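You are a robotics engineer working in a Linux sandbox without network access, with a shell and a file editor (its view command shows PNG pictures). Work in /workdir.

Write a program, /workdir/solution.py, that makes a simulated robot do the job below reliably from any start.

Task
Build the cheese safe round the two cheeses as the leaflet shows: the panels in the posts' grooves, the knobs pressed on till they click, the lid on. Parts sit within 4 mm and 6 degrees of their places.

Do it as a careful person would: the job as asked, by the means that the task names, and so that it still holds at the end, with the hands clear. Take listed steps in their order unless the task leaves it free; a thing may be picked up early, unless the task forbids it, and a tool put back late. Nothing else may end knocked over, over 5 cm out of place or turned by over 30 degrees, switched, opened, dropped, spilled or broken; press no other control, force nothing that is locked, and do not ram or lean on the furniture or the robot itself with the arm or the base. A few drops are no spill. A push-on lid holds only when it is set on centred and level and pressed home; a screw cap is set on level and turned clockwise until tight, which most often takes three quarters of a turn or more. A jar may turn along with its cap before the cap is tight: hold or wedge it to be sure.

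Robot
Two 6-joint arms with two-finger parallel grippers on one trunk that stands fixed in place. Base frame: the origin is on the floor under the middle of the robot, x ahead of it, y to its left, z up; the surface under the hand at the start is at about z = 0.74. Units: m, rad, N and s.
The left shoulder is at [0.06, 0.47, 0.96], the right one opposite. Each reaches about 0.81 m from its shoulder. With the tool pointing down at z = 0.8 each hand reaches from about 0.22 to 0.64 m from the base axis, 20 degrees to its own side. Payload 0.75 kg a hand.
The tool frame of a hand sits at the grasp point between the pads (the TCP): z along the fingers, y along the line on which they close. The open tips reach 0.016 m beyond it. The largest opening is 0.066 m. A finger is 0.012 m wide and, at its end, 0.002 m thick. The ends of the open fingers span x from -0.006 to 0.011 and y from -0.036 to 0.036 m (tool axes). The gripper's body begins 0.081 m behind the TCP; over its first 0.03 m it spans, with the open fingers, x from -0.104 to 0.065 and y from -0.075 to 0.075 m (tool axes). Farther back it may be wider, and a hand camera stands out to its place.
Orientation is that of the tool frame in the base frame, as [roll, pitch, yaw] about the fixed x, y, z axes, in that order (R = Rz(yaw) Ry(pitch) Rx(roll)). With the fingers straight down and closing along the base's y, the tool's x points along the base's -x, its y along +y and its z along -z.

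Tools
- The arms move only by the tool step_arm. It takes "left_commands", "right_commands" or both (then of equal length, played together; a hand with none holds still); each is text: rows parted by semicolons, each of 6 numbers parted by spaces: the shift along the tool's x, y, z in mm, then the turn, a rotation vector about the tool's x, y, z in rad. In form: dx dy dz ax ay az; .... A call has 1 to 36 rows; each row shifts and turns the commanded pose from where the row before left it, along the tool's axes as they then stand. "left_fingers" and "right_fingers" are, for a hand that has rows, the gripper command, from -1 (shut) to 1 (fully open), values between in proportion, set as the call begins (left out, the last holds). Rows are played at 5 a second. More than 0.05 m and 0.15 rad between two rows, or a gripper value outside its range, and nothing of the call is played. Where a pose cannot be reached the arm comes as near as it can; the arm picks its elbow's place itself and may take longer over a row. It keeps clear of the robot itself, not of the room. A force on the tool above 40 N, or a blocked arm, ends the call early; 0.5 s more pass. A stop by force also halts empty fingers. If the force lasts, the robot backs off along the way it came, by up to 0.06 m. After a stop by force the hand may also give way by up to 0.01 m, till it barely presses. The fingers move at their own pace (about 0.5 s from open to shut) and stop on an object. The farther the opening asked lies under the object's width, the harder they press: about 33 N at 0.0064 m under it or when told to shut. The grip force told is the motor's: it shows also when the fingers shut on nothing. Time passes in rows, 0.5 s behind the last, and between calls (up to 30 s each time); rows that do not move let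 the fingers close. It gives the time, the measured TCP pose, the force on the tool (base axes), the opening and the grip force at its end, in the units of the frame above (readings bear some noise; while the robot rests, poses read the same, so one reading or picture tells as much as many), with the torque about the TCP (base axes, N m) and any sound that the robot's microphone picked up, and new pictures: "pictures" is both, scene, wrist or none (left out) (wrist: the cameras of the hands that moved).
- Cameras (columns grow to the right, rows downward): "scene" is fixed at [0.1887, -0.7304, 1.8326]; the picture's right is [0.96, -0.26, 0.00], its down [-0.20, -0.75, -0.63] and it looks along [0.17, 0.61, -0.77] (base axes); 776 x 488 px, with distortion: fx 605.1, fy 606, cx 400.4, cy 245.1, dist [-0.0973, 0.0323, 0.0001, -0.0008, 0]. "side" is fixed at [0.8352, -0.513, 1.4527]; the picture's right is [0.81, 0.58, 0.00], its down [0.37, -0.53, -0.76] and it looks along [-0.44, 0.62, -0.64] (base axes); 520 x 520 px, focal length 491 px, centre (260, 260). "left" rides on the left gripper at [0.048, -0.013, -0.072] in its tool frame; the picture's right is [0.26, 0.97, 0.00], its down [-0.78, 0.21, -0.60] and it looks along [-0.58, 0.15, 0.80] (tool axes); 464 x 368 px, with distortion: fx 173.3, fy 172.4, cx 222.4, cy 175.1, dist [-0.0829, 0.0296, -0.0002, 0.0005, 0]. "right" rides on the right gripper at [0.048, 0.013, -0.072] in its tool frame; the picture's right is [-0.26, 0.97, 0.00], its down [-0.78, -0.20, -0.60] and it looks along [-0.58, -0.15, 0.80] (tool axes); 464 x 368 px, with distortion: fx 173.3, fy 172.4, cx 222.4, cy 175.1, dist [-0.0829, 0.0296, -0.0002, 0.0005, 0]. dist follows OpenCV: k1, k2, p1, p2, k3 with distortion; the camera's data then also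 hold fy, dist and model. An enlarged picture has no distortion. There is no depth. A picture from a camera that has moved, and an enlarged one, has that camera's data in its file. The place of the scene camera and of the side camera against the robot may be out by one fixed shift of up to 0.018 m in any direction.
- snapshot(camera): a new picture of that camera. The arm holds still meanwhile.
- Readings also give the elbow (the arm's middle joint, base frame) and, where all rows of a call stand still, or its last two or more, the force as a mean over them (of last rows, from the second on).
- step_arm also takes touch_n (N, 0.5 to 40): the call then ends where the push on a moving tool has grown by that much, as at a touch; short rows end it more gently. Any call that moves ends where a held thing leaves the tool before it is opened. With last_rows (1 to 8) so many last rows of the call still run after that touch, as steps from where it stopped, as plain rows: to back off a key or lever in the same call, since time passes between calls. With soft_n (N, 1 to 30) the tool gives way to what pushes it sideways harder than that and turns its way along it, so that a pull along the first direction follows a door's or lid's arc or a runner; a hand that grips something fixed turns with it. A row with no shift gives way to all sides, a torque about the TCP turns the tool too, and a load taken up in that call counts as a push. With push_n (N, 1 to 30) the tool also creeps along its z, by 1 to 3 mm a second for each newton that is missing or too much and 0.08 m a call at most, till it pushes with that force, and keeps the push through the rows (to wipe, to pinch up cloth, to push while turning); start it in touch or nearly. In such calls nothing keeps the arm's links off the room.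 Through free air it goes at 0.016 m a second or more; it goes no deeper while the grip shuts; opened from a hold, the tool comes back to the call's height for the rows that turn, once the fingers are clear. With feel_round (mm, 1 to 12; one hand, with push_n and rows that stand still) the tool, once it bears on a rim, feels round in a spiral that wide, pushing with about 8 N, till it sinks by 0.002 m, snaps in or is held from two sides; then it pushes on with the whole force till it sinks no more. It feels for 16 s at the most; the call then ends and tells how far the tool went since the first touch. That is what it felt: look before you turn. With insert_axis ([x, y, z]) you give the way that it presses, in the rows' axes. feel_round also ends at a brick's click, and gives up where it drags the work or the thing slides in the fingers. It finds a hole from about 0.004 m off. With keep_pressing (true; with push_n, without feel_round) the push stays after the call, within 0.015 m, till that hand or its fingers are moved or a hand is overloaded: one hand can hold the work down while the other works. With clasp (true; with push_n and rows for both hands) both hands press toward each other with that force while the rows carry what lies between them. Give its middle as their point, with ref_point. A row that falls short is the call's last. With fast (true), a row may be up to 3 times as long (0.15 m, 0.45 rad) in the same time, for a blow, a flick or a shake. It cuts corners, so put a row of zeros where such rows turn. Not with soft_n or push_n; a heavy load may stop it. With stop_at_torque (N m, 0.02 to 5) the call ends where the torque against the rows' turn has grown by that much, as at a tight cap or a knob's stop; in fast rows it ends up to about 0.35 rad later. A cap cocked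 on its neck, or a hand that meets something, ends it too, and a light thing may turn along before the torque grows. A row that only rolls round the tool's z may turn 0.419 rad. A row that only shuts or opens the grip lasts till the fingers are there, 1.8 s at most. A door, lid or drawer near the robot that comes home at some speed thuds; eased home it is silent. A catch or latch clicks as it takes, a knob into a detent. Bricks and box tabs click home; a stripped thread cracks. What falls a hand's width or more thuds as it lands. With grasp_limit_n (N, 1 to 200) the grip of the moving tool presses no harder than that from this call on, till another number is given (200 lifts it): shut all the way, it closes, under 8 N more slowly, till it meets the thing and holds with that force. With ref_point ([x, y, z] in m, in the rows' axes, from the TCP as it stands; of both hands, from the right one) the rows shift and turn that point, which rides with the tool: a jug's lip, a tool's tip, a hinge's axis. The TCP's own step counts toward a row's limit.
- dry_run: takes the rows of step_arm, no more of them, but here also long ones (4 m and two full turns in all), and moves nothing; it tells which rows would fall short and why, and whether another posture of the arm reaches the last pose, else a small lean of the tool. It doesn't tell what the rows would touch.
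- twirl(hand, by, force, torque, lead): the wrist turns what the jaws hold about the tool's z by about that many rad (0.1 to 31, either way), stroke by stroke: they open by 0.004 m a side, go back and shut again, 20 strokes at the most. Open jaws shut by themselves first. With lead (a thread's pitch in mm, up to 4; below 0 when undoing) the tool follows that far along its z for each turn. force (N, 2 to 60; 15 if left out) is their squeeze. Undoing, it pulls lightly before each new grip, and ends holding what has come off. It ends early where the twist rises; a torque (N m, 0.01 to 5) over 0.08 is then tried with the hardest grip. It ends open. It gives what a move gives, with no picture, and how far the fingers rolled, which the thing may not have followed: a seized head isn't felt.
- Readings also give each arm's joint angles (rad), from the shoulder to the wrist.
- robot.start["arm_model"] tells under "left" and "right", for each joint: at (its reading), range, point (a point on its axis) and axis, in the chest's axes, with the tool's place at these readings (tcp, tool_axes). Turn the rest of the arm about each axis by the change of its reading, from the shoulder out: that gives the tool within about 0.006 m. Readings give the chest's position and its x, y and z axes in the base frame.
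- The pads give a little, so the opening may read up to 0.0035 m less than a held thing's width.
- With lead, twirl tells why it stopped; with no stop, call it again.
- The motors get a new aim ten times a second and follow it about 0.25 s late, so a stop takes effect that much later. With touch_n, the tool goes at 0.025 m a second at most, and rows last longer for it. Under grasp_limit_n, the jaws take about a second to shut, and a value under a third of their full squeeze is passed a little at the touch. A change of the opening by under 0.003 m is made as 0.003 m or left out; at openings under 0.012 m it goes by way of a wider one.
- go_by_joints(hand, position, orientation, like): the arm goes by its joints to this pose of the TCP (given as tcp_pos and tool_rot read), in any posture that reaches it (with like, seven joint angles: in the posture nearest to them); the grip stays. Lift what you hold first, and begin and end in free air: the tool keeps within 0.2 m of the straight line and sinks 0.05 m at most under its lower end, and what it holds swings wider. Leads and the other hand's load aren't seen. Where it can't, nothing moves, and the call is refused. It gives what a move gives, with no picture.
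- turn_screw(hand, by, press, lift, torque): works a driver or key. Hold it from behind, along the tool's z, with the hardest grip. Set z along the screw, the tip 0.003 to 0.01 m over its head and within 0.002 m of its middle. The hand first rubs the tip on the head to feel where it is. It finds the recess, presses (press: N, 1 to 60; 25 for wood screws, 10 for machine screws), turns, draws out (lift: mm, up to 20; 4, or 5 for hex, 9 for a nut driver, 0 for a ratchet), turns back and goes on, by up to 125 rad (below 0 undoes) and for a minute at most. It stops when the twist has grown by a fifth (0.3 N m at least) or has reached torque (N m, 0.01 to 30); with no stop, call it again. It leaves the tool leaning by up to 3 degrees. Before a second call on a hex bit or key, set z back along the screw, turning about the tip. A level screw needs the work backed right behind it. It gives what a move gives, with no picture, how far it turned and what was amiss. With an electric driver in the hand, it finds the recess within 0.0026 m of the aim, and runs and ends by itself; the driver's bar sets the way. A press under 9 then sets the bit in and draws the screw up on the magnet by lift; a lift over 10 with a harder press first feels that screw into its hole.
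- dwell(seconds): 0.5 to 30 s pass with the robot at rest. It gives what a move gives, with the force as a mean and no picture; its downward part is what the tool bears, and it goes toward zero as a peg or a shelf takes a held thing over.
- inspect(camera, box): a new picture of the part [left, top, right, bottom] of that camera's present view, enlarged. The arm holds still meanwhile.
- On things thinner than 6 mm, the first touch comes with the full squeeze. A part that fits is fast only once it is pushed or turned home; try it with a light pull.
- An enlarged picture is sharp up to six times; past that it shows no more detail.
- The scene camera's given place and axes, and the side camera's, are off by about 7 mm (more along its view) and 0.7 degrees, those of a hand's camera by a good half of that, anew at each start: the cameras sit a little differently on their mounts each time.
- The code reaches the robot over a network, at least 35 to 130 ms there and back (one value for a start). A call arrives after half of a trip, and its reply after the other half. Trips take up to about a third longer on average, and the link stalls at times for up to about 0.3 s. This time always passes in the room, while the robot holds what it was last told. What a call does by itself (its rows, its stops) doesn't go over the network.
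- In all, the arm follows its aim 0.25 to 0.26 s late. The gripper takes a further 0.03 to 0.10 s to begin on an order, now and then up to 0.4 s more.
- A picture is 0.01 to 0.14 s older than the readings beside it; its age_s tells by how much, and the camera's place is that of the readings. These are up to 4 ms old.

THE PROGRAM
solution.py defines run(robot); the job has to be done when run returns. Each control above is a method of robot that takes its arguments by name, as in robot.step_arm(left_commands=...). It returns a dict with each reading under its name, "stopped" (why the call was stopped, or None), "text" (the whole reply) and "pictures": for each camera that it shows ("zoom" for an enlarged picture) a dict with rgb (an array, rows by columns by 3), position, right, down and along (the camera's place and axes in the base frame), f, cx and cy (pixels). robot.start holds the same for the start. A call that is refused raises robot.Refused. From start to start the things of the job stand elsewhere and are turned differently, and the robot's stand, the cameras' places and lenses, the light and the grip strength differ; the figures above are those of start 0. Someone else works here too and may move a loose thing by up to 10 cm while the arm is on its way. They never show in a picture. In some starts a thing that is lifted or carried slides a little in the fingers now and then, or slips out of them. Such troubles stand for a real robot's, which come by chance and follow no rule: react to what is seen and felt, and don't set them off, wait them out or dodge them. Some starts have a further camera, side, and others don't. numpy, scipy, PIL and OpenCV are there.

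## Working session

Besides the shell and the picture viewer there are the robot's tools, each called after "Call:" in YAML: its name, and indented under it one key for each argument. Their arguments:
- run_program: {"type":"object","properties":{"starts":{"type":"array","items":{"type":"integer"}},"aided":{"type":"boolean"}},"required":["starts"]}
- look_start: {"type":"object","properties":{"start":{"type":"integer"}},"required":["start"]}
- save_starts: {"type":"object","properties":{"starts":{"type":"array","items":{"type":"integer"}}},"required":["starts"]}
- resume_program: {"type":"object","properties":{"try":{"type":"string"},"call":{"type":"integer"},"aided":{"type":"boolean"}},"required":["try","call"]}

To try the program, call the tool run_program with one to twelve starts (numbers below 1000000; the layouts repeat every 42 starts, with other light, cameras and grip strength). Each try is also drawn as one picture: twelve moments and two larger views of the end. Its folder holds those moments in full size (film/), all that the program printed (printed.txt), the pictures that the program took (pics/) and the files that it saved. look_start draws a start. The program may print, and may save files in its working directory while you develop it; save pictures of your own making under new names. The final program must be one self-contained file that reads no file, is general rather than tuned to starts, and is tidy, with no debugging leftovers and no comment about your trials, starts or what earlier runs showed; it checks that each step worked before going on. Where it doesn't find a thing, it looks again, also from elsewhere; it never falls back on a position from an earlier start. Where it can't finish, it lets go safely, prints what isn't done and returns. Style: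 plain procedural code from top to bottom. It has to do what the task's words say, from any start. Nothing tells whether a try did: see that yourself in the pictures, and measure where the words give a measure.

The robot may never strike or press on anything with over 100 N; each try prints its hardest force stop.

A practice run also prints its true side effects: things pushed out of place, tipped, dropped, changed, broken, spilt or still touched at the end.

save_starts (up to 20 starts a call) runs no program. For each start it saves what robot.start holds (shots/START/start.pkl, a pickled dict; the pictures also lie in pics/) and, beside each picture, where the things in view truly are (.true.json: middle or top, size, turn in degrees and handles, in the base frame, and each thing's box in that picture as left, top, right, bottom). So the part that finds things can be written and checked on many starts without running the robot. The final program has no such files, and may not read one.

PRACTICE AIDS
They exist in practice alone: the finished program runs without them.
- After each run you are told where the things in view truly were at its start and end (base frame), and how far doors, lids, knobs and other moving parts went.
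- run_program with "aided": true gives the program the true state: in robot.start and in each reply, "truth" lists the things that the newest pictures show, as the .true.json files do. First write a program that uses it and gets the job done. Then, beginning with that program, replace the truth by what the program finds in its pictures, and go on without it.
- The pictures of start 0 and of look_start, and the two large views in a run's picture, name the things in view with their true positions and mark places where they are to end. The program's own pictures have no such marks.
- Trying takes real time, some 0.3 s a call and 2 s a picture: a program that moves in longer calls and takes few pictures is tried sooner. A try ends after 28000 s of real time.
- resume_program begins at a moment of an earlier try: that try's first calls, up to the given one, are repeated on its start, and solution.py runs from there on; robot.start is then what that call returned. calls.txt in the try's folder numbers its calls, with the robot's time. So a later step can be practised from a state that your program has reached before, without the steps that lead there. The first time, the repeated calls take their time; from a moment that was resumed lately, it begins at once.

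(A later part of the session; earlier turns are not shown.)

```bash
cd /workdir && grep -c . dev/o69.txt; grep FAIL dev/o69.txt; tail -5 dev/o69.txt; ps aux | grep python | head; wc -l dev/src/*
```

```text
1
1 029_start170:123 Lsa17 Lsa17 M(0.50,0.46) [frame.] Lfr0>T slide0(0.51,0.27) slide0(0.50,0.37) M(0.29,0.19) [knob.] Rch30>T Lch0 Rch30>T Lch0 Lpo0 Lpo0 Lpo0 Lpo0(0.4) Lpa15 Lpa15 Lpa22 Lpa30(0.4) Lfr0 Lkn0 Lkn0 Lkn0 M(0.62,0.13) [knob.] Lkn30 M(0.57,-0.15) [lid.] Rli30>T Lli0 96s
agent     9760  0.0  0.1   5260  4108 ?        S    00:37   0:00 sh -c seq 1 110 | xargs -n 1 -P 1 timeout 900 python t69.py
agent     9765  0.0  0.0   3528  2396 ?        S    00:37   0:00 xargs -n 1 -P 1 timeout 900 python t69.py
agent     9779  0.0  0.0   7696  3248 ?        S    00:39   0:00 timeout 900 python t69.py 2
agent     9817  0.0  0.0   4320  2672 ?        S    00:40   0:00 grep python
    30 dev/src/00_head.py
    65 dev/src/10_geometry.py
   200 dev/src/20_shapes.py
   119 dev/src/30_arm.py
   215 dev/src/40_vision.py
    93 dev/src/45_search.py
   197 dev/src/50_motion.py
   176 dev/src/60_calibrate.py
   208 dev/src/65_things.py
   383 dev/src/70_plan.py
   106 dev/src/75_measure.py
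   305 dev/src/80_skills.py
   191 dev/src/85_recover.py
   152 dev/src/87_right.py
   228 dev/src/90_job.py
    48 dev/src/95_run.py
  2716 total
```

```bash
cd /workdir && cat dev/src/40_vision.py
```

```text
# ---------------------------------------------------------------- pictures

def lens_of(picture):
    return dict(f=np.array([picture['f'], picture.get('fy', picture['f'])]), dist=picture.get('dist'),
                centre=np.array([picture['cx'], picture['cy']]), size=np.array(picture['rgb'].shape[1::-1]))


def place_of(picture):
    axes = np.array([picture['right'], picture['down'], picture['along']]).T
    return pose(Rotation.from_matrix(axes).as_matrix(), picture['position'])


def pixels(lens, points):
    """Pixels of points given in the camera's frame; far outside the picture for those out of sight."""
    xy = points[:, :2] / np.maximum(points[:, 2:], 1e-4)
    if lens['dist'] is not None:
        k1, k2, p1, p2, _ = lens['dist']
        x, y = np.clip(xy, -3, 3).T
        r2 = x * x + y * y
        g = 1 + k1 * r2 + k2 * r2 * r2
        xy = np.c_[x * g + 2 * p1 * x * y + p2 * (r2 + 2 * x * x), y * g + p1 * (r2 + 2 * y * y) + 2 * p2 * x * y]
    return np.where(points[:, 2:] > 0.005, np.clip(xy * lens['f'] + lens['centre'], -1e4, 1e4), -1e4)


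def inside(lens, uv, border=3):
    return np.all((uv > border) & (uv < lens['size'] - 1 - border), 1)


def camera_pose(name, q=None):
    return tool_at(name, q) @ eye_of(name) if name in HANDS else CAMERA[name]['pose']


def take_picture(name, points=None, border=8):
    """A picture from a camera: its whole view, or enlarged round the points (None if they are out of sight)."""
    if points is None:
        picture = LINK['robot'].snapshot(camera=name)['pictures'][name]
    else:
        lens = CAMERA[name]['lens']
        uv = pixels(lens, apply(inv(camera_pose(name)), points))
        uv = uv[inside(lens, uv, -20)]
        if len(uv) < 3:
            return None
        low, high = uv.min(0) - border, uv.max(0) + border
        half = np.maximum((high - low) / 2, lens['size'] / 12)
        low, high = np.maximum((low + high) / 2 - half, 0), np.minimum((low + high) / 2 + half, lens['size'])
        picture = LINK['robot'].inspect(camera=name, box=[int(v) for v in (*low, *high)])['pictures']['zoom']
    return dict(name=name, rgb=picture['rgb'], lens=lens_of(picture), pose=camera_pose(name), blurred={},
                q=ARM[name]['q'] if name in HANDS else None, robot=arm_shapes('left') + arm_shapes('right'))


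def note_table_colour(picture):
    """The table's colour in a camera's whole view is its white for all later pictures."""
    spots = np.array([(x, y, TABLE) for x in np.arange(0.3, 0.68, 0.01) for y in np.arange(-0.4, 0.7, 0.01)])
    uv = pixels(picture['lens'], apply(inv(picture['pose']), spots))
    u, v = uv[inside(picture['lens'], uv)].astype(int).T
    rgb = picture['rgb'][v, u] + 2.0
    pale = (rgb.min(1) > 0.6 * rgb.max(1)) & (rgb.max(1) > 70)
    CAMERA[picture['name']]['white'] = np.median(rgb[pale], 0) if pale.sum() > 50 else np.array([160.0, 150, 135])


def colours(picture):
    """How much each pixel looks like wood, yellow, red, green, dark and the bare table."""
    if 'colours' not in picture:
        rgb = (cv2.GaussianBlur(picture['rgb'].astype(np.float32), (0, 0), 0.7) + 2) / CAMERA[picture['name']]['white']
        r, g, b = np.moveaxis(rgb, 2, 0)
        hue = np.degrees(np.arctan2(0.866 * (g - b), r - (g + b) / 2))
        hue = np.where(hue < -90, hue + 360, hue)
        value = rgb.max(2)
        strength = 1 - rgb.min(2) / value
        band = lambda *edges: np.interp(hue, edges, (0, 1, 1, 0))
        vivid = np.interp(strength, (0.25, 0.42), (0, 1)) * np.interp(value, (0.08, 0.16), (0, 1))
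        green = np.interp(strength, (0.14, 0.28), (0, 1)) * np.interp(value, (0.05, 0.1), (0, 1)) * band(80, 110, 185, 205)
        pale = (1 - vivid) * (1 - green)
        lit = np.interp(value, (0.36, 0.56), (0, 1))
        picture['colours'] = np.dstack([vivid * band(12, 21, 45, 54), vivid * band(26, 34, 65, 75),
                                        vivid * band(-25, -12, 17, 25), green, pale * (1 - lit), pale * lit]).astype(np.float32)
    return picture['colours']


def lit(picture):
    """Where the picture has light enough to show edges."""
    if 'lit' not in picture:
        value = (cv2.blur(picture['rgb'], (4, 4)) / CAMERA[picture['name']]['white']).max(2)
        picture['lit'] = cv2.dilate(value, np.ones((17, 17), np.uint8)) > 0.22
    return picture['lit']


def blurred(picture, level):
    """The picture with shadows evened out and colour stressed, blurred for a search at this level."""
    if level not in picture['blurred']:
        root = np.sqrt(cv2.GaussianBlur(picture['rgb'].astype(np.float32), (0, 0), 0.7 * 2 ** level) + 4)
        picture['blurred'][level] = 2 * root - root.mean(2, keepdims=True)
    return picture['blurred'][level]


# ---------------------------------------------------------------- fitting edge models

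def shapes_of(things):
    return [(SHAPE[thing['kind']], thing['pose']) for thing in things]


def edge_samples(items, picture, others, most=700):
    """Points on the edges of (shape, pose) pairs that the picture should show.

    Gives the points, their pixels, the edge normals in the picture (pointing into the shape) and their colours.
    """
    lens, view, eye = picture['lens'], inv(picture['pose']), picture['pose'][:3, 3]
    E = np.concatenate([np.concatenate([apply(T, s['edges'][:, :2]), s['edges'][:, 2:] @ T[:3, :3].T], 1) for s, T in items])
    tint = np.concatenate([shape['tint'] for shape, _ in items])
    facing = (E[:, 2:] * unit(eye - E[:, :2].mean(1))[:, None]).sum(2)
    shown = (facing.prod(1) < 0) | np.concatenate([shape['sharp'] for shape, _ in items]) & (facing.min(1) > 0)
    E, tint = E[shown], tint[shown]
    length = norm(unit(E[:, 0] - eye) - unit(E[:, 1] - eye)) * lens['f'][0]
    total = np.r_[0, np.cumsum(length)]
    at = np.arange(0.5, total[-1], max(np.clip(total[-1] / 40, 1, 3), total[-1] / (4 * most)))
    k = np.searchsorted(total, at) - 1
    X = E[k, 0] + (E[k, 1] - E[k, 0]) * ((at - total[k]) / length[k])[:, None]
    uv = pixels(lens, apply(view, X))
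    keep = np.flatnonzero(inside(lens, uv))
    keep = keep[lit(picture)[uv[keep, 1].astype(int), uv[keep, 0].astype(int)]]
    keep = keep[~hidden(X[keep], eye, solids(items + others + picture['robot']))]
    keep = keep[::len(keep) // most + 1]
    X, k = X[keep], k[keep]
    uv = pixels(lens, apply(view, X))
    normal = unit(pixels(lens, apply(view, X + 1e-4 * unit(E[k, 1] - E[k, 0]))) - uv)[:, ::-1] * (1, -1)
    inward = pixels(lens, apply(view, X - 1e-4 * (E[k, 2] + E[k, 3]))) - uv
    return X, uv, normal * np.where((normal * inward).sum(1) < 0, -1, 1)[:, None], tint[k]


def tint_at(picture, uv, tint):
    u, v = np.moveaxis(np.clip(np.round(uv), 0, picture['lens']['size'] - 1).astype(int), -1, 0)
    return colours(picture)[v, u, tint] + 0.8 * (tint == DARK) * colours(picture)[v, u, BARE]


def edge_candidates(picture, uv, normal, tint, sigma):
    """The strongest picture edges along each normal, within 3 sigma: their offsets (pixels) and weights."""
    level = int(max(0, np.ceil(np.log2(sigma / 3))))
    step = 0.5 * 2 ** level
    n = int(3 * sigma / step) + 6
    offsets = np.arange(-n, n + 1) * step
    profile = 0
    for aside in (-3 * step, 0, 3 * step):
        g = (uv[:, None] + normal[:, None] * offsets[:, None] + aside * normal[:, None, ::-1] * (1, -1)).astype(np.float32)
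        profile = profile + cv2.remap(blurred(picture, level), g[..., 0], g[..., 1], cv2.INTER_LINEAR,
                                      borderMode=cv2.BORDER_REPLICATE) / 3
    slope = norm(profile[:, 2:] - profile[:, :-2])
    before, here, after = slope[:, :-2], slope[:, 1:-1], slope[:, 2:]
    peaks = np.where((here > before) & (here >= after) & (here > 0.15), here, 0)
    best = np.argsort(-peaks, 1)[:, :5]
    before, peaks, after = (np.take_along_axis(a, best, 1) for a in (before, peaks, after))
    found = offsets[2:-2][best] + (peaks > 0) * 0.5 * step * (before - after) / np.minimum(before - 2 * peaks + after, -1e-6)
    own = tint_at(picture, uv[:, None] + normal[:, None] * (found + 1 + 2 * step)[..., None], tint[:, None])
    return found, np.minimum(peaks, 1) * (0.25 + 0.75 * own)


def edge_equations(items, frame, offset, picture, slip, others, width):
    """What a picture says about a body's motion in frame and about the picture's own slip, linearised.

    Gives the derivatives, the offsets of the candidate edges, their weights, and how well the colour agrees.
    """
    X, uv, normal, tint = edge_samples(items, picture, others)
    if len(X) < 12:
        return None
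    seen = apply(inv(picture['pose']), X)
    scale = picture['lens']['f'][0] / seen[:, 2:]
    uv = uv + slip * scale
    sigma = max(0.8, width * MM * np.median(scale))
    found, weight = edge_candidates(picture, uv, normal, tint, sigma)
    push = (np.c_[normal, -(normal * seen[:, :2]).sum(1) / seen[:, 2]] * scale) @ picture['pose'][:3, :3].T @ frame[:3, :3]
    J = np.c_[push, np.cross(apply(inv(frame), X) - offset, push), normal * scale]
    return J / sigma, found / sigma, weight, tint_at(picture, uv + 2 * normal, tint)


def fit_bodies(bodies, pictures, others, widths, gauge=None):
    """Moves bodies till their edges lie on those in the pictures, searching the given widths (mm) one by one.

    A body is a list of (shape, pose) pairs, a frame, and how far it may be off along and about that frame's axes.
    Pictures from other cameras than gauge may be off by a slip of their own.  Gives for each body its motion, the
    share of its edge points that were matched (match is the worst over the level directions), the share that has
    the right colour, and the spread of the motion.
    """
    slips = np.repeat([1e-6 if gauge in (None, picture['name']) else 1.5 * MM for picture in pictures], 2)
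    prior = np.diag(np.concatenate([spread for _, _, spread in bodies] + [slips]) ** -2.0)
    x, first = np.zeros(len(prior)), 6 * len(bodies)
    motions = lambda: [frame @ twist(x[6 * b:6 * b + 6]) @ inv(frame) for b, (_, frame, _) in enumerate(bodies)]
    for width in widths:
        moved = [[(shape, motion @ T) for shape, T in body[0]] for body, motion in zip(bodies, motions())]
        parts = [(np.zeros((0, len(x))), np.zeros((0, 5)), np.zeros((0, 5)), np.zeros(0), np.zeros(0), np.zeros(0))]
        for b, i in itertools.product(range(len(bodies)), range(len(pictures))):
            columns = np.r_[6 * b:6 * b + 6, first + 2 * i:first + 2 * i + 2]
            rest = list(others) + [item for items in moved[:b] + moved[b + 1:] for item in items]
            part = edge_equations(moved[b], bodies[b][1], x[columns[:3]], pictures[i], x[columns[6:]], rest, width)
            if part:
                n = len(part[0])
                parts.append((part[0] @ np.eye(len(x))[columns], *part[1:], np.full(n, b), np.full(n, min(1 / 6, 15 / n))))
        J, found, weight, own, body, trust = (np.concatenate(a) for a in zip(*parts))
        step = np.zeros(len(x))
        for _ in range(6):
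            w = weight * np.exp(-0.5 * (found - (J @ step)[:, None]) ** 2)
            w /= w.sum(1, keepdims=True) + 0.08
            info = J.T @ (J * (trust * w.sum(1))[:, None]) + prior
            step = np.linalg.solve(info, J.T @ (trust * (w * found).sum(1)) - prior @ x)
        x += step
    results = []
    for b, motion in enumerate(motions()):
        level, block = J[body == b, 6 * b:6 * b + 2], slice(6 * b, 6 * b + 6)
        matched = np.linalg.solve(level.T @ level + np.eye(2), level.T @ (level * w.sum(1)[body == b, None]))
        results.append(dict(motion=motion, match=np.linalg.eigvals(matched).real.min(), count=len(level),
                            share=w[body == b].sum() / max(1, len(level)),
                            colour=own[body == b].sum() / max(1, len(level)), spread=inv(info)[block, block]))
    return results


def fit_edges(items, pictures, frame, spread, others=(), widths=(4, 2.5, 1.5, 1, 0.6, 0.4, 0.3), gauge=None):
    return fit_bodies([(items, frame, spread)], pictures, others, widths, gauge)[0]
```

```bash
cd /workdir && cat dev/src/65_things.py dev/src/75_measure.py
```

```text
# ---------------------------------------------------------------- keeping track of the things
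# A thing has a kind, a pose and the thing that it sits in ('on'; None on the table or in a hand).  Also noted:
# whether it is seated in the safe, has clicked there and how often it was pressed, its slot in a rack ('home'),
# whether it is lost, lies askew after a fall or is so cramped that the fingers come barely open, whether a post's
# model is turned to its grooves, and the grasps that failed on it.

ROUND = ('saucer', 'cheese', 'knob')
LOOKOUTS = {'left': ((0.34, 0.62), (0.5, 0.5), (0.42, 0.3), (0.32, 0.12)),
            'right': ((0.34, -0.4), (0.5, -0.34), (0.42, -0.14))}


def new_thing(kind, T=shift(z=TABLE), on=None):
    home = on and (on, inv(on['pose']) @ T)
    return dict(kind=kind, pose=T, on=on, seated=False, clicked=False, presses=0,
                home=home, lost=False, askew=False, cramped=False, turned=False, failed=[])


def root_thing(thing):
    return root_thing(thing['on']) if thing['on'] else thing


def holder_of(thing):
    return next((hand for hand in HANDS if ARM[hand]['held'] is thing), None)


def loaded_hand():
    return next((hand for hand in HANDS if ARM[hand]['held']), None)


def group_of(thing):
    """The thing and all that sits in it."""
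    return [thing] + [t for child in THINGS if child['on'] is thing for t in group_of(child)]


def all_but(things):
    return [t for t in THINGS if not any(t is s for s in things)]


def corners_of(things):
    return np.concatenate([apply(T, shape['corners']) for shape, T in shapes_of(things)])


def move_things(things, motion):
    for thing in things:
        thing['pose'] = motion @ thing['pose']


def displacement(thing, T):
    """How far the thing's corners lie from the nearest ones of a like thing at the pose T."""
    corners = SHAPE[thing['kind']]['corners']
    return norm(apply(thing['pose'], corners)[:, None] - apply(T, corners)).min(1).max()


def level_pose(thing):
    return pose(rz(yaw_of(thing['pose'])), thing['pose'][:3, 3] * (1, 1, 0))


def resting_pose(thing):
    """The thing's pose; if it stands on the table, without the small lean and lift that measuring gives it."""
    return thing['pose'] if thing['on'] or thing['askew'] or holder_of(thing) else level_pose(thing) @ shift(z=TABLE)


def standing_body(things, slack):
    """Things as one body that may have slid by slack on the table.  Those inside the safe's walls are left out."""
    walled = any(thing['kind'] == 'panel' for thing in things)
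    turn = 1e-4 if things[0]['kind'] in ROUND and lean_of(things[0]['pose']) < 0.5 else 0.06
    return (shapes_of([thing for thing in things if not (walled and thing['kind'] in ROUND)]),
            shift(*things[0]['pose'][:3, 3]), [slack, slack, 0.7 * slack, slack, slack, turn])


def convincing(fit):
    matched = fit['match'] > 0.5 or fit['share'] > 0.72 and fit['count'] > 200
    return matched and fit['count'] >= 20 and fit['colour'] > (0.4 if fit['count'] > 600 else 0.55)


def merit_of(fit):
    return (fit['match'] + fit['share']) / 2 * fit['colour']


def plausible(fit):
    """Whether a fit is good enough to bear out a pose that is expected anyway."""
    return convincing(fit) or fit['share'] > 0.55 and fit['colour'] > 0.6 and fit['count'] > 100


def outdoes(fit, other):
    """Whether a fit is clearly better than another."""
    better = merit_of(fit) > 1.08 * merit_of(other) and fit['share'] > other['share'] - 0.02
    return convincing(fit) and (better or not plausible(other))


def shown_share(things, view):
    """How much of the things lies in the view and is not hidden by other things or by the robot."""
    points = corners_of(things)
    points = points[::len(points) // 100 + 1]
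    within = inside(view['lens'], pixels(view['lens'], apply(inv(view['pose']), points)))
    return np.mean(within & ~hidden(points, view['pose'][:3, 3], solids(shapes_of(all_but(things)) + view['robot'])))


def best_views(views, point, count):
    """The views that show the point largest, well inside the picture and not behind the robot."""
    def size(view):
        seen = apply(inv(view['pose']), point[None])
        if not inside(view['lens'], pixels(view['lens'], seen), 15)[0] or hidden(point[None], view['pose'][:3, 3], solids(view['robot']))[0]:
            return 0
        return view['lens']['f'][0] / norm(seen[0])
    return sorted(views, key=size)[-count:]


def find_group(things, views, area, known):
    """Searches the area for things that form one body, in a place that none of the known things takes up.

    Moves them there and gives the merit of the match, or 0 if they are not found.
    """
    origin, kind = level_pose(things[0]), things[0]['kind']
    upright = lean_of(things[0]['pose']) < 0.5 or lean_of(things[0]['pose']) > 2.6
    period = 1 if kind in ROUND and upright else 90 if kind in ('frame', 'lid') else 360
    yaws = yaw_of(origin) + np.radians(np.arange(0, period, 4))
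    taken, before = solids(shapes_of(known)), [t['pose'] for t in things]
    alike = [t for t in known if t['kind'] in ROUND and TINT[t['kind']] == TINT[kind]]
    places = search(cuts_of(things, origin), views, area, yaws, 8, 0.02, alike)
    best, merit, first = before, 0.0, None
    for score, place in places:
        for thing, T in zip(things, before):
            thing['pose'] = place @ inv(origin) @ T
        cores = solids(shapes_of(things))[1][:, :3]
        if score < max(0.35 if kind == 'knob' else 0.2, 0.75 * (first or 0)) or clearance(cores, taken) < 0:
            continue
        pictures = best_views(views, things[0]['pose'][:3, 3], 5)
        if max(shown_share(things, picture) for picture in pictures) < 0.3:
            continue
        fit, = fit_bodies([standing_body(things, 4 * MM)], pictures, shapes_of(all_but(things)), (4, 2.5, 1.5, 1))
        if convincing(fit) and score * merit_of(fit) > merit:
            best, merit = [fit['motion'] @ t['pose'] for t in things], score * merit_of(fit)
            first = first or score
    for thing, T in zip(things, best):
        thing['pose'] = T
    return merit


def in_place(things, views):
    """Whether one of the views shows the things where they are noted, or none of them shows that place at all."""
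    shown = False
    for view in best_views(views, things[0]['pose'][:3, 3], 3)[::-1]:
        fit, = fit_bodies([standing_body(things, 4 * MM)], [view], shapes_of(all_but(things)), (4, 2.5, 1.5, 1))
        place = things[0]['pose'][:3, 3]
        if fit['match'] > 0.62 and fit['colour'] > 0.55 and norm(apply(fit['motion'], place) - place) < 0.01:
            return True
        shown |= fit['count'] >= 16 and shown_share(things, view) > 0.55
    return not shown


def has_moved(things, views):
    """Searches for a group round its place.  Where it is found elsewhere, that is noted."""
    before = things[0]['pose']
    find_group(things, views, around(before[:3, 3], 0.135), all_but(things))
    if displacement(things[0], before) > 0.012:
        return True
    move_things(things, before @ inv(things[0]['pose']))
    return False


def take_stock(names):
    """Looks with these cameras whether anything on the table has moved, and notes where to.  Gives what has."""
    views = [take_picture(name) for name in names]
    groups = [group_of(t) for t in THINGS if not (t['on'] or t['lost'] or holder_of(t))]
    return [group[0] for group in groups if not in_place(group, views) and has_moved(group, views)]


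def look_round(jitter=0.0):
    """Whole views of the table from both hands' lookouts and from the fixed cameras."""
    views = []
    for hand in HANDS:
        park(OTHER[hand])
        for x, y in LOOKOUTS[hand]:
            target = np.array([x + 0.05 + jitter, y - jitter, TABLE])
            eye = target + unit((SHOULDER[hand] - target) * (1, 1, 0)) * (0.1 + jitter) + (0, 0, 0.4)
            travel(hand, gaze(eye, target, hand, 0.0, ahead=0.1))
            views.append(take_picture(hand))
    park('right')
    return views + [take_picture(name) for name in CAMERA if name not in HANDS]


def survey(base, views):
    """Finds all the parts."""
    THINGS[:] = [new_thing('base', base)]
    post_rack, panel_rack = new_thing('post_rack'), new_thing('panel_rack')
    wanted = [[new_thing('frame')], [new_thing('lid')],
              [panel_rack] + [new_thing('panel', shift(y=y * MM, z=TABLE + 5 * MM), panel_rack) for _, y in PANEL_SLOTS],
              [post_rack] + [new_thing('post', shift(x=x * MM, z=TABLE + 22 * MM), post_rack) for x, _ in POST_SLOTS]]
    wanted += [[new_thing(kind)] for kind in ['saucer'] * 2 + ['cheese'] * 2 + ['knob'] * 4]
    views = views[::4]
    for jitter in (0.0, 0.05, -0.04):
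        views = views + look_round(jitter)
        for things in list(wanted):
            if find_group(things, views, WHOLE_TABLE, THINGS):
                THINGS.extend(things)
                wanted = [other for other in wanted if other is not things]
        if not wanted:
            break
    else:
        raise Trouble('not found: ' + ', '.join(things[-1]['kind'] for things in wanted))
    ground = corners_of(THINGS)[:, :2]
    LINK['ground'] = ConvexHull(ground).equations
    LINK['middle'] = base[1, 3]
    near = ground[np.abs(ground[:, 1] - base[1, 3]) < 0.12, 0].max()
    lean = pose(ry(0.3), (max(near + 0.025, 0.66), base[1, 3], TABLE))
    ROOM['leaflet'] = box_shape((0, -0.25, -0.05), (0.3, 0.4, 0.4))[0], lean
    del ROOM['unknown']
# ---------------------------------------------------------------- measuring at close range

FINE = (3, 2, 1.3, 0.8, 0.5, 0.4, 0.3)


class Moved(Trouble):
    """A thing is not where it was; it has been found again."""


def fixed_cameras():
    return [name for name in CAMERA if name not in HANDS]


def close_ups(names, things, margin=8 * MM):
    corners = corners_of(things)
    points = np.concatenate([corners + step for step in margin * BOX_SIDES])
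    return [picture for picture in (take_picture(name, points[::max(1, len(points) // 300)]) for name in names) if picture]


def set_pose(thing, T):
    """Notes a measured pose; for a held thing that also tells how it lies in the hand."""
    thing['pose'] = T
    for hand in HANDS:
        if ARM[hand]['held'] is thing:
            ARM[hand]['grip'] = inv(tool_at(hand)) @ T


def watch_table(hand):
    """Makes sure that the table still looks as it did when the hand's way was planned."""
    moved = take_stock([hand] + fixed_cameras())
    if moved:
        raise Moved('the %s has moved' % moved[0]['kind'])


def held_body(hand):
    """The held thing as a body that can slide and swing between the pads."""
    thing = ARM[hand]['held']
    swing = 0.05 if thing['kind'] in ROUND + ('lid', 'frame') else 0.02
    return shapes_of([thing]), tool_at(hand) @ PAD, [4 * MM, 1.5 * MM, 4 * MM, swing, 0.1, swing]


def locate(things, hand, pictures):
    """Measures a group of things anew, together with what the hand holds.  Searches for the group if it has moved."""
    held, best = [ARM[hand]['held']] if ARM[hand]['held'] else [], None
    move_things(things, resting_pose(things[0]) @ inv(things[0]['pose']))
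    for part, slack, widths in ((things, 3 * MM, FINE), (things[:1], 3 * MM, FINE), (things, 7 * MM, (7, 4.5) + FINE)):
        bodies = [standing_body(part, slack)] + [held_body(hand) for _ in held]
        fits = fit_bodies(bodies, pictures, shapes_of(all_but(part + held)), widths, hand)
        if best is None or outdoes(fits[0], best[0]):
            best = fits
        if best[0]['match'] > 0.6 and convincing(best[0]):
            break
    else:
        if has_moved(things, [take_picture(name) for name in [hand] + fixed_cameras()]):
            raise Moved('the %s has moved' % things[0]['kind'])
    if not convincing(best[0]):
        things[0]['lost'] = True
        raise Trouble('the %s is not where it was' % things[0]['kind'])
    move_things(things, best[0]['motion'])
    for thing, fit in zip(held, best[1:]):
        set_pose(thing, fit['motion'] @ thing['pose'])


def fit_freely(thing, pictures, hand, frame, spread, starts=()):
    """The fit of one thing from its noted pose or, if that is clearly better, from one of the other starts."""
    others, fits = shapes_of(all_but([thing])), []
    for start in [np.eye(4)] + [frame @ twist(x) @ inv(frame) for x in starts]:
        fit = fit_edges([(SHAPE[thing['kind']], start @ thing['pose'])], pictures, frame, spread, others, FINE, hand)
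        fits.append(dict(fit, pose=fit['motion'] @ start @ thing['pose']))
        if fit['match'] + fit['share'] > 1.42 and convincing(fit):
            break
    best = max([fit for fit in fits if outdoes(fit, fits[0])] or fits[:1], key=merit_of)
    if thing['kind'] in ROUND:
        best['pose'] = best['pose'] @ pose(rz(yaw_of(inv(best['pose']) @ thing['pose'])))
    return best


def measure_grip(hand, pictures):
    """Measures how the held thing lies between the pads, where it can slide and swing."""
    thing = ARM[hand]['held']
    starts = [(x * MM, 0, z * MM, 0, turn, 0) for x, z in ((0, 0), (0, 6), (5, 3), (-5, 3), (0, 12))
              for turn in (0, 0.08, -0.08, 0.2, -0.2, 0.4, -0.4)][1:]
    fit = fit_freely(thing, pictures, hand, *held_body(hand)[1:], starts)
    if not plausible(fit):
        raise Trouble('the %s is not seen in the hand' % thing['kind'])
    moved = norm(corners_of([thing]) - apply(fit['pose'], SHAPE[thing['kind']]['corners'])).max()
    set_pose(thing, fit['pose'])
    return moved


def turn_to_grooves(post, pictures):
    """Turns a post's model by quarters till its grooves lie where the pictures show them.  Gives the lead of that turn."""
    scores = []
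    for turn in turns(4):
        T, score = post['pose'] @ turn, 0
        for picture in pictures:
            X, uv, normal, tint = edge_samples([(SHAPE['post'], T)], picture, shapes_of(all_but([post])), 3000)
            local = np.abs(apply(inv(T), X))
            groove = (local[:, :2].min(1) < 6 * MM) & (local[:, :2].max(1) > 5 * MM) & (local[:, 2] > 0.07)
            if groove.sum() > 5:
                sigma = max(0.8, 0.4 * MM * picture['lens']['f'][0] / norm(T[:3, 3] + 0.11 * T[:3, 2] - picture['pose'][:3, 3]))
                found, weight = edge_candidates(picture, uv[groove], normal[groove], tint[groove], sigma)
                score += ((weight * np.exp(-0.5 * (found / sigma) ** 2)).max(1) - 0.25).sum()
        scores.append(score)
    set_pose(post, post['pose'] @ turns(4)[int(np.argmax(scores))])
    return np.diff(np.sort(scores))[-1]
```

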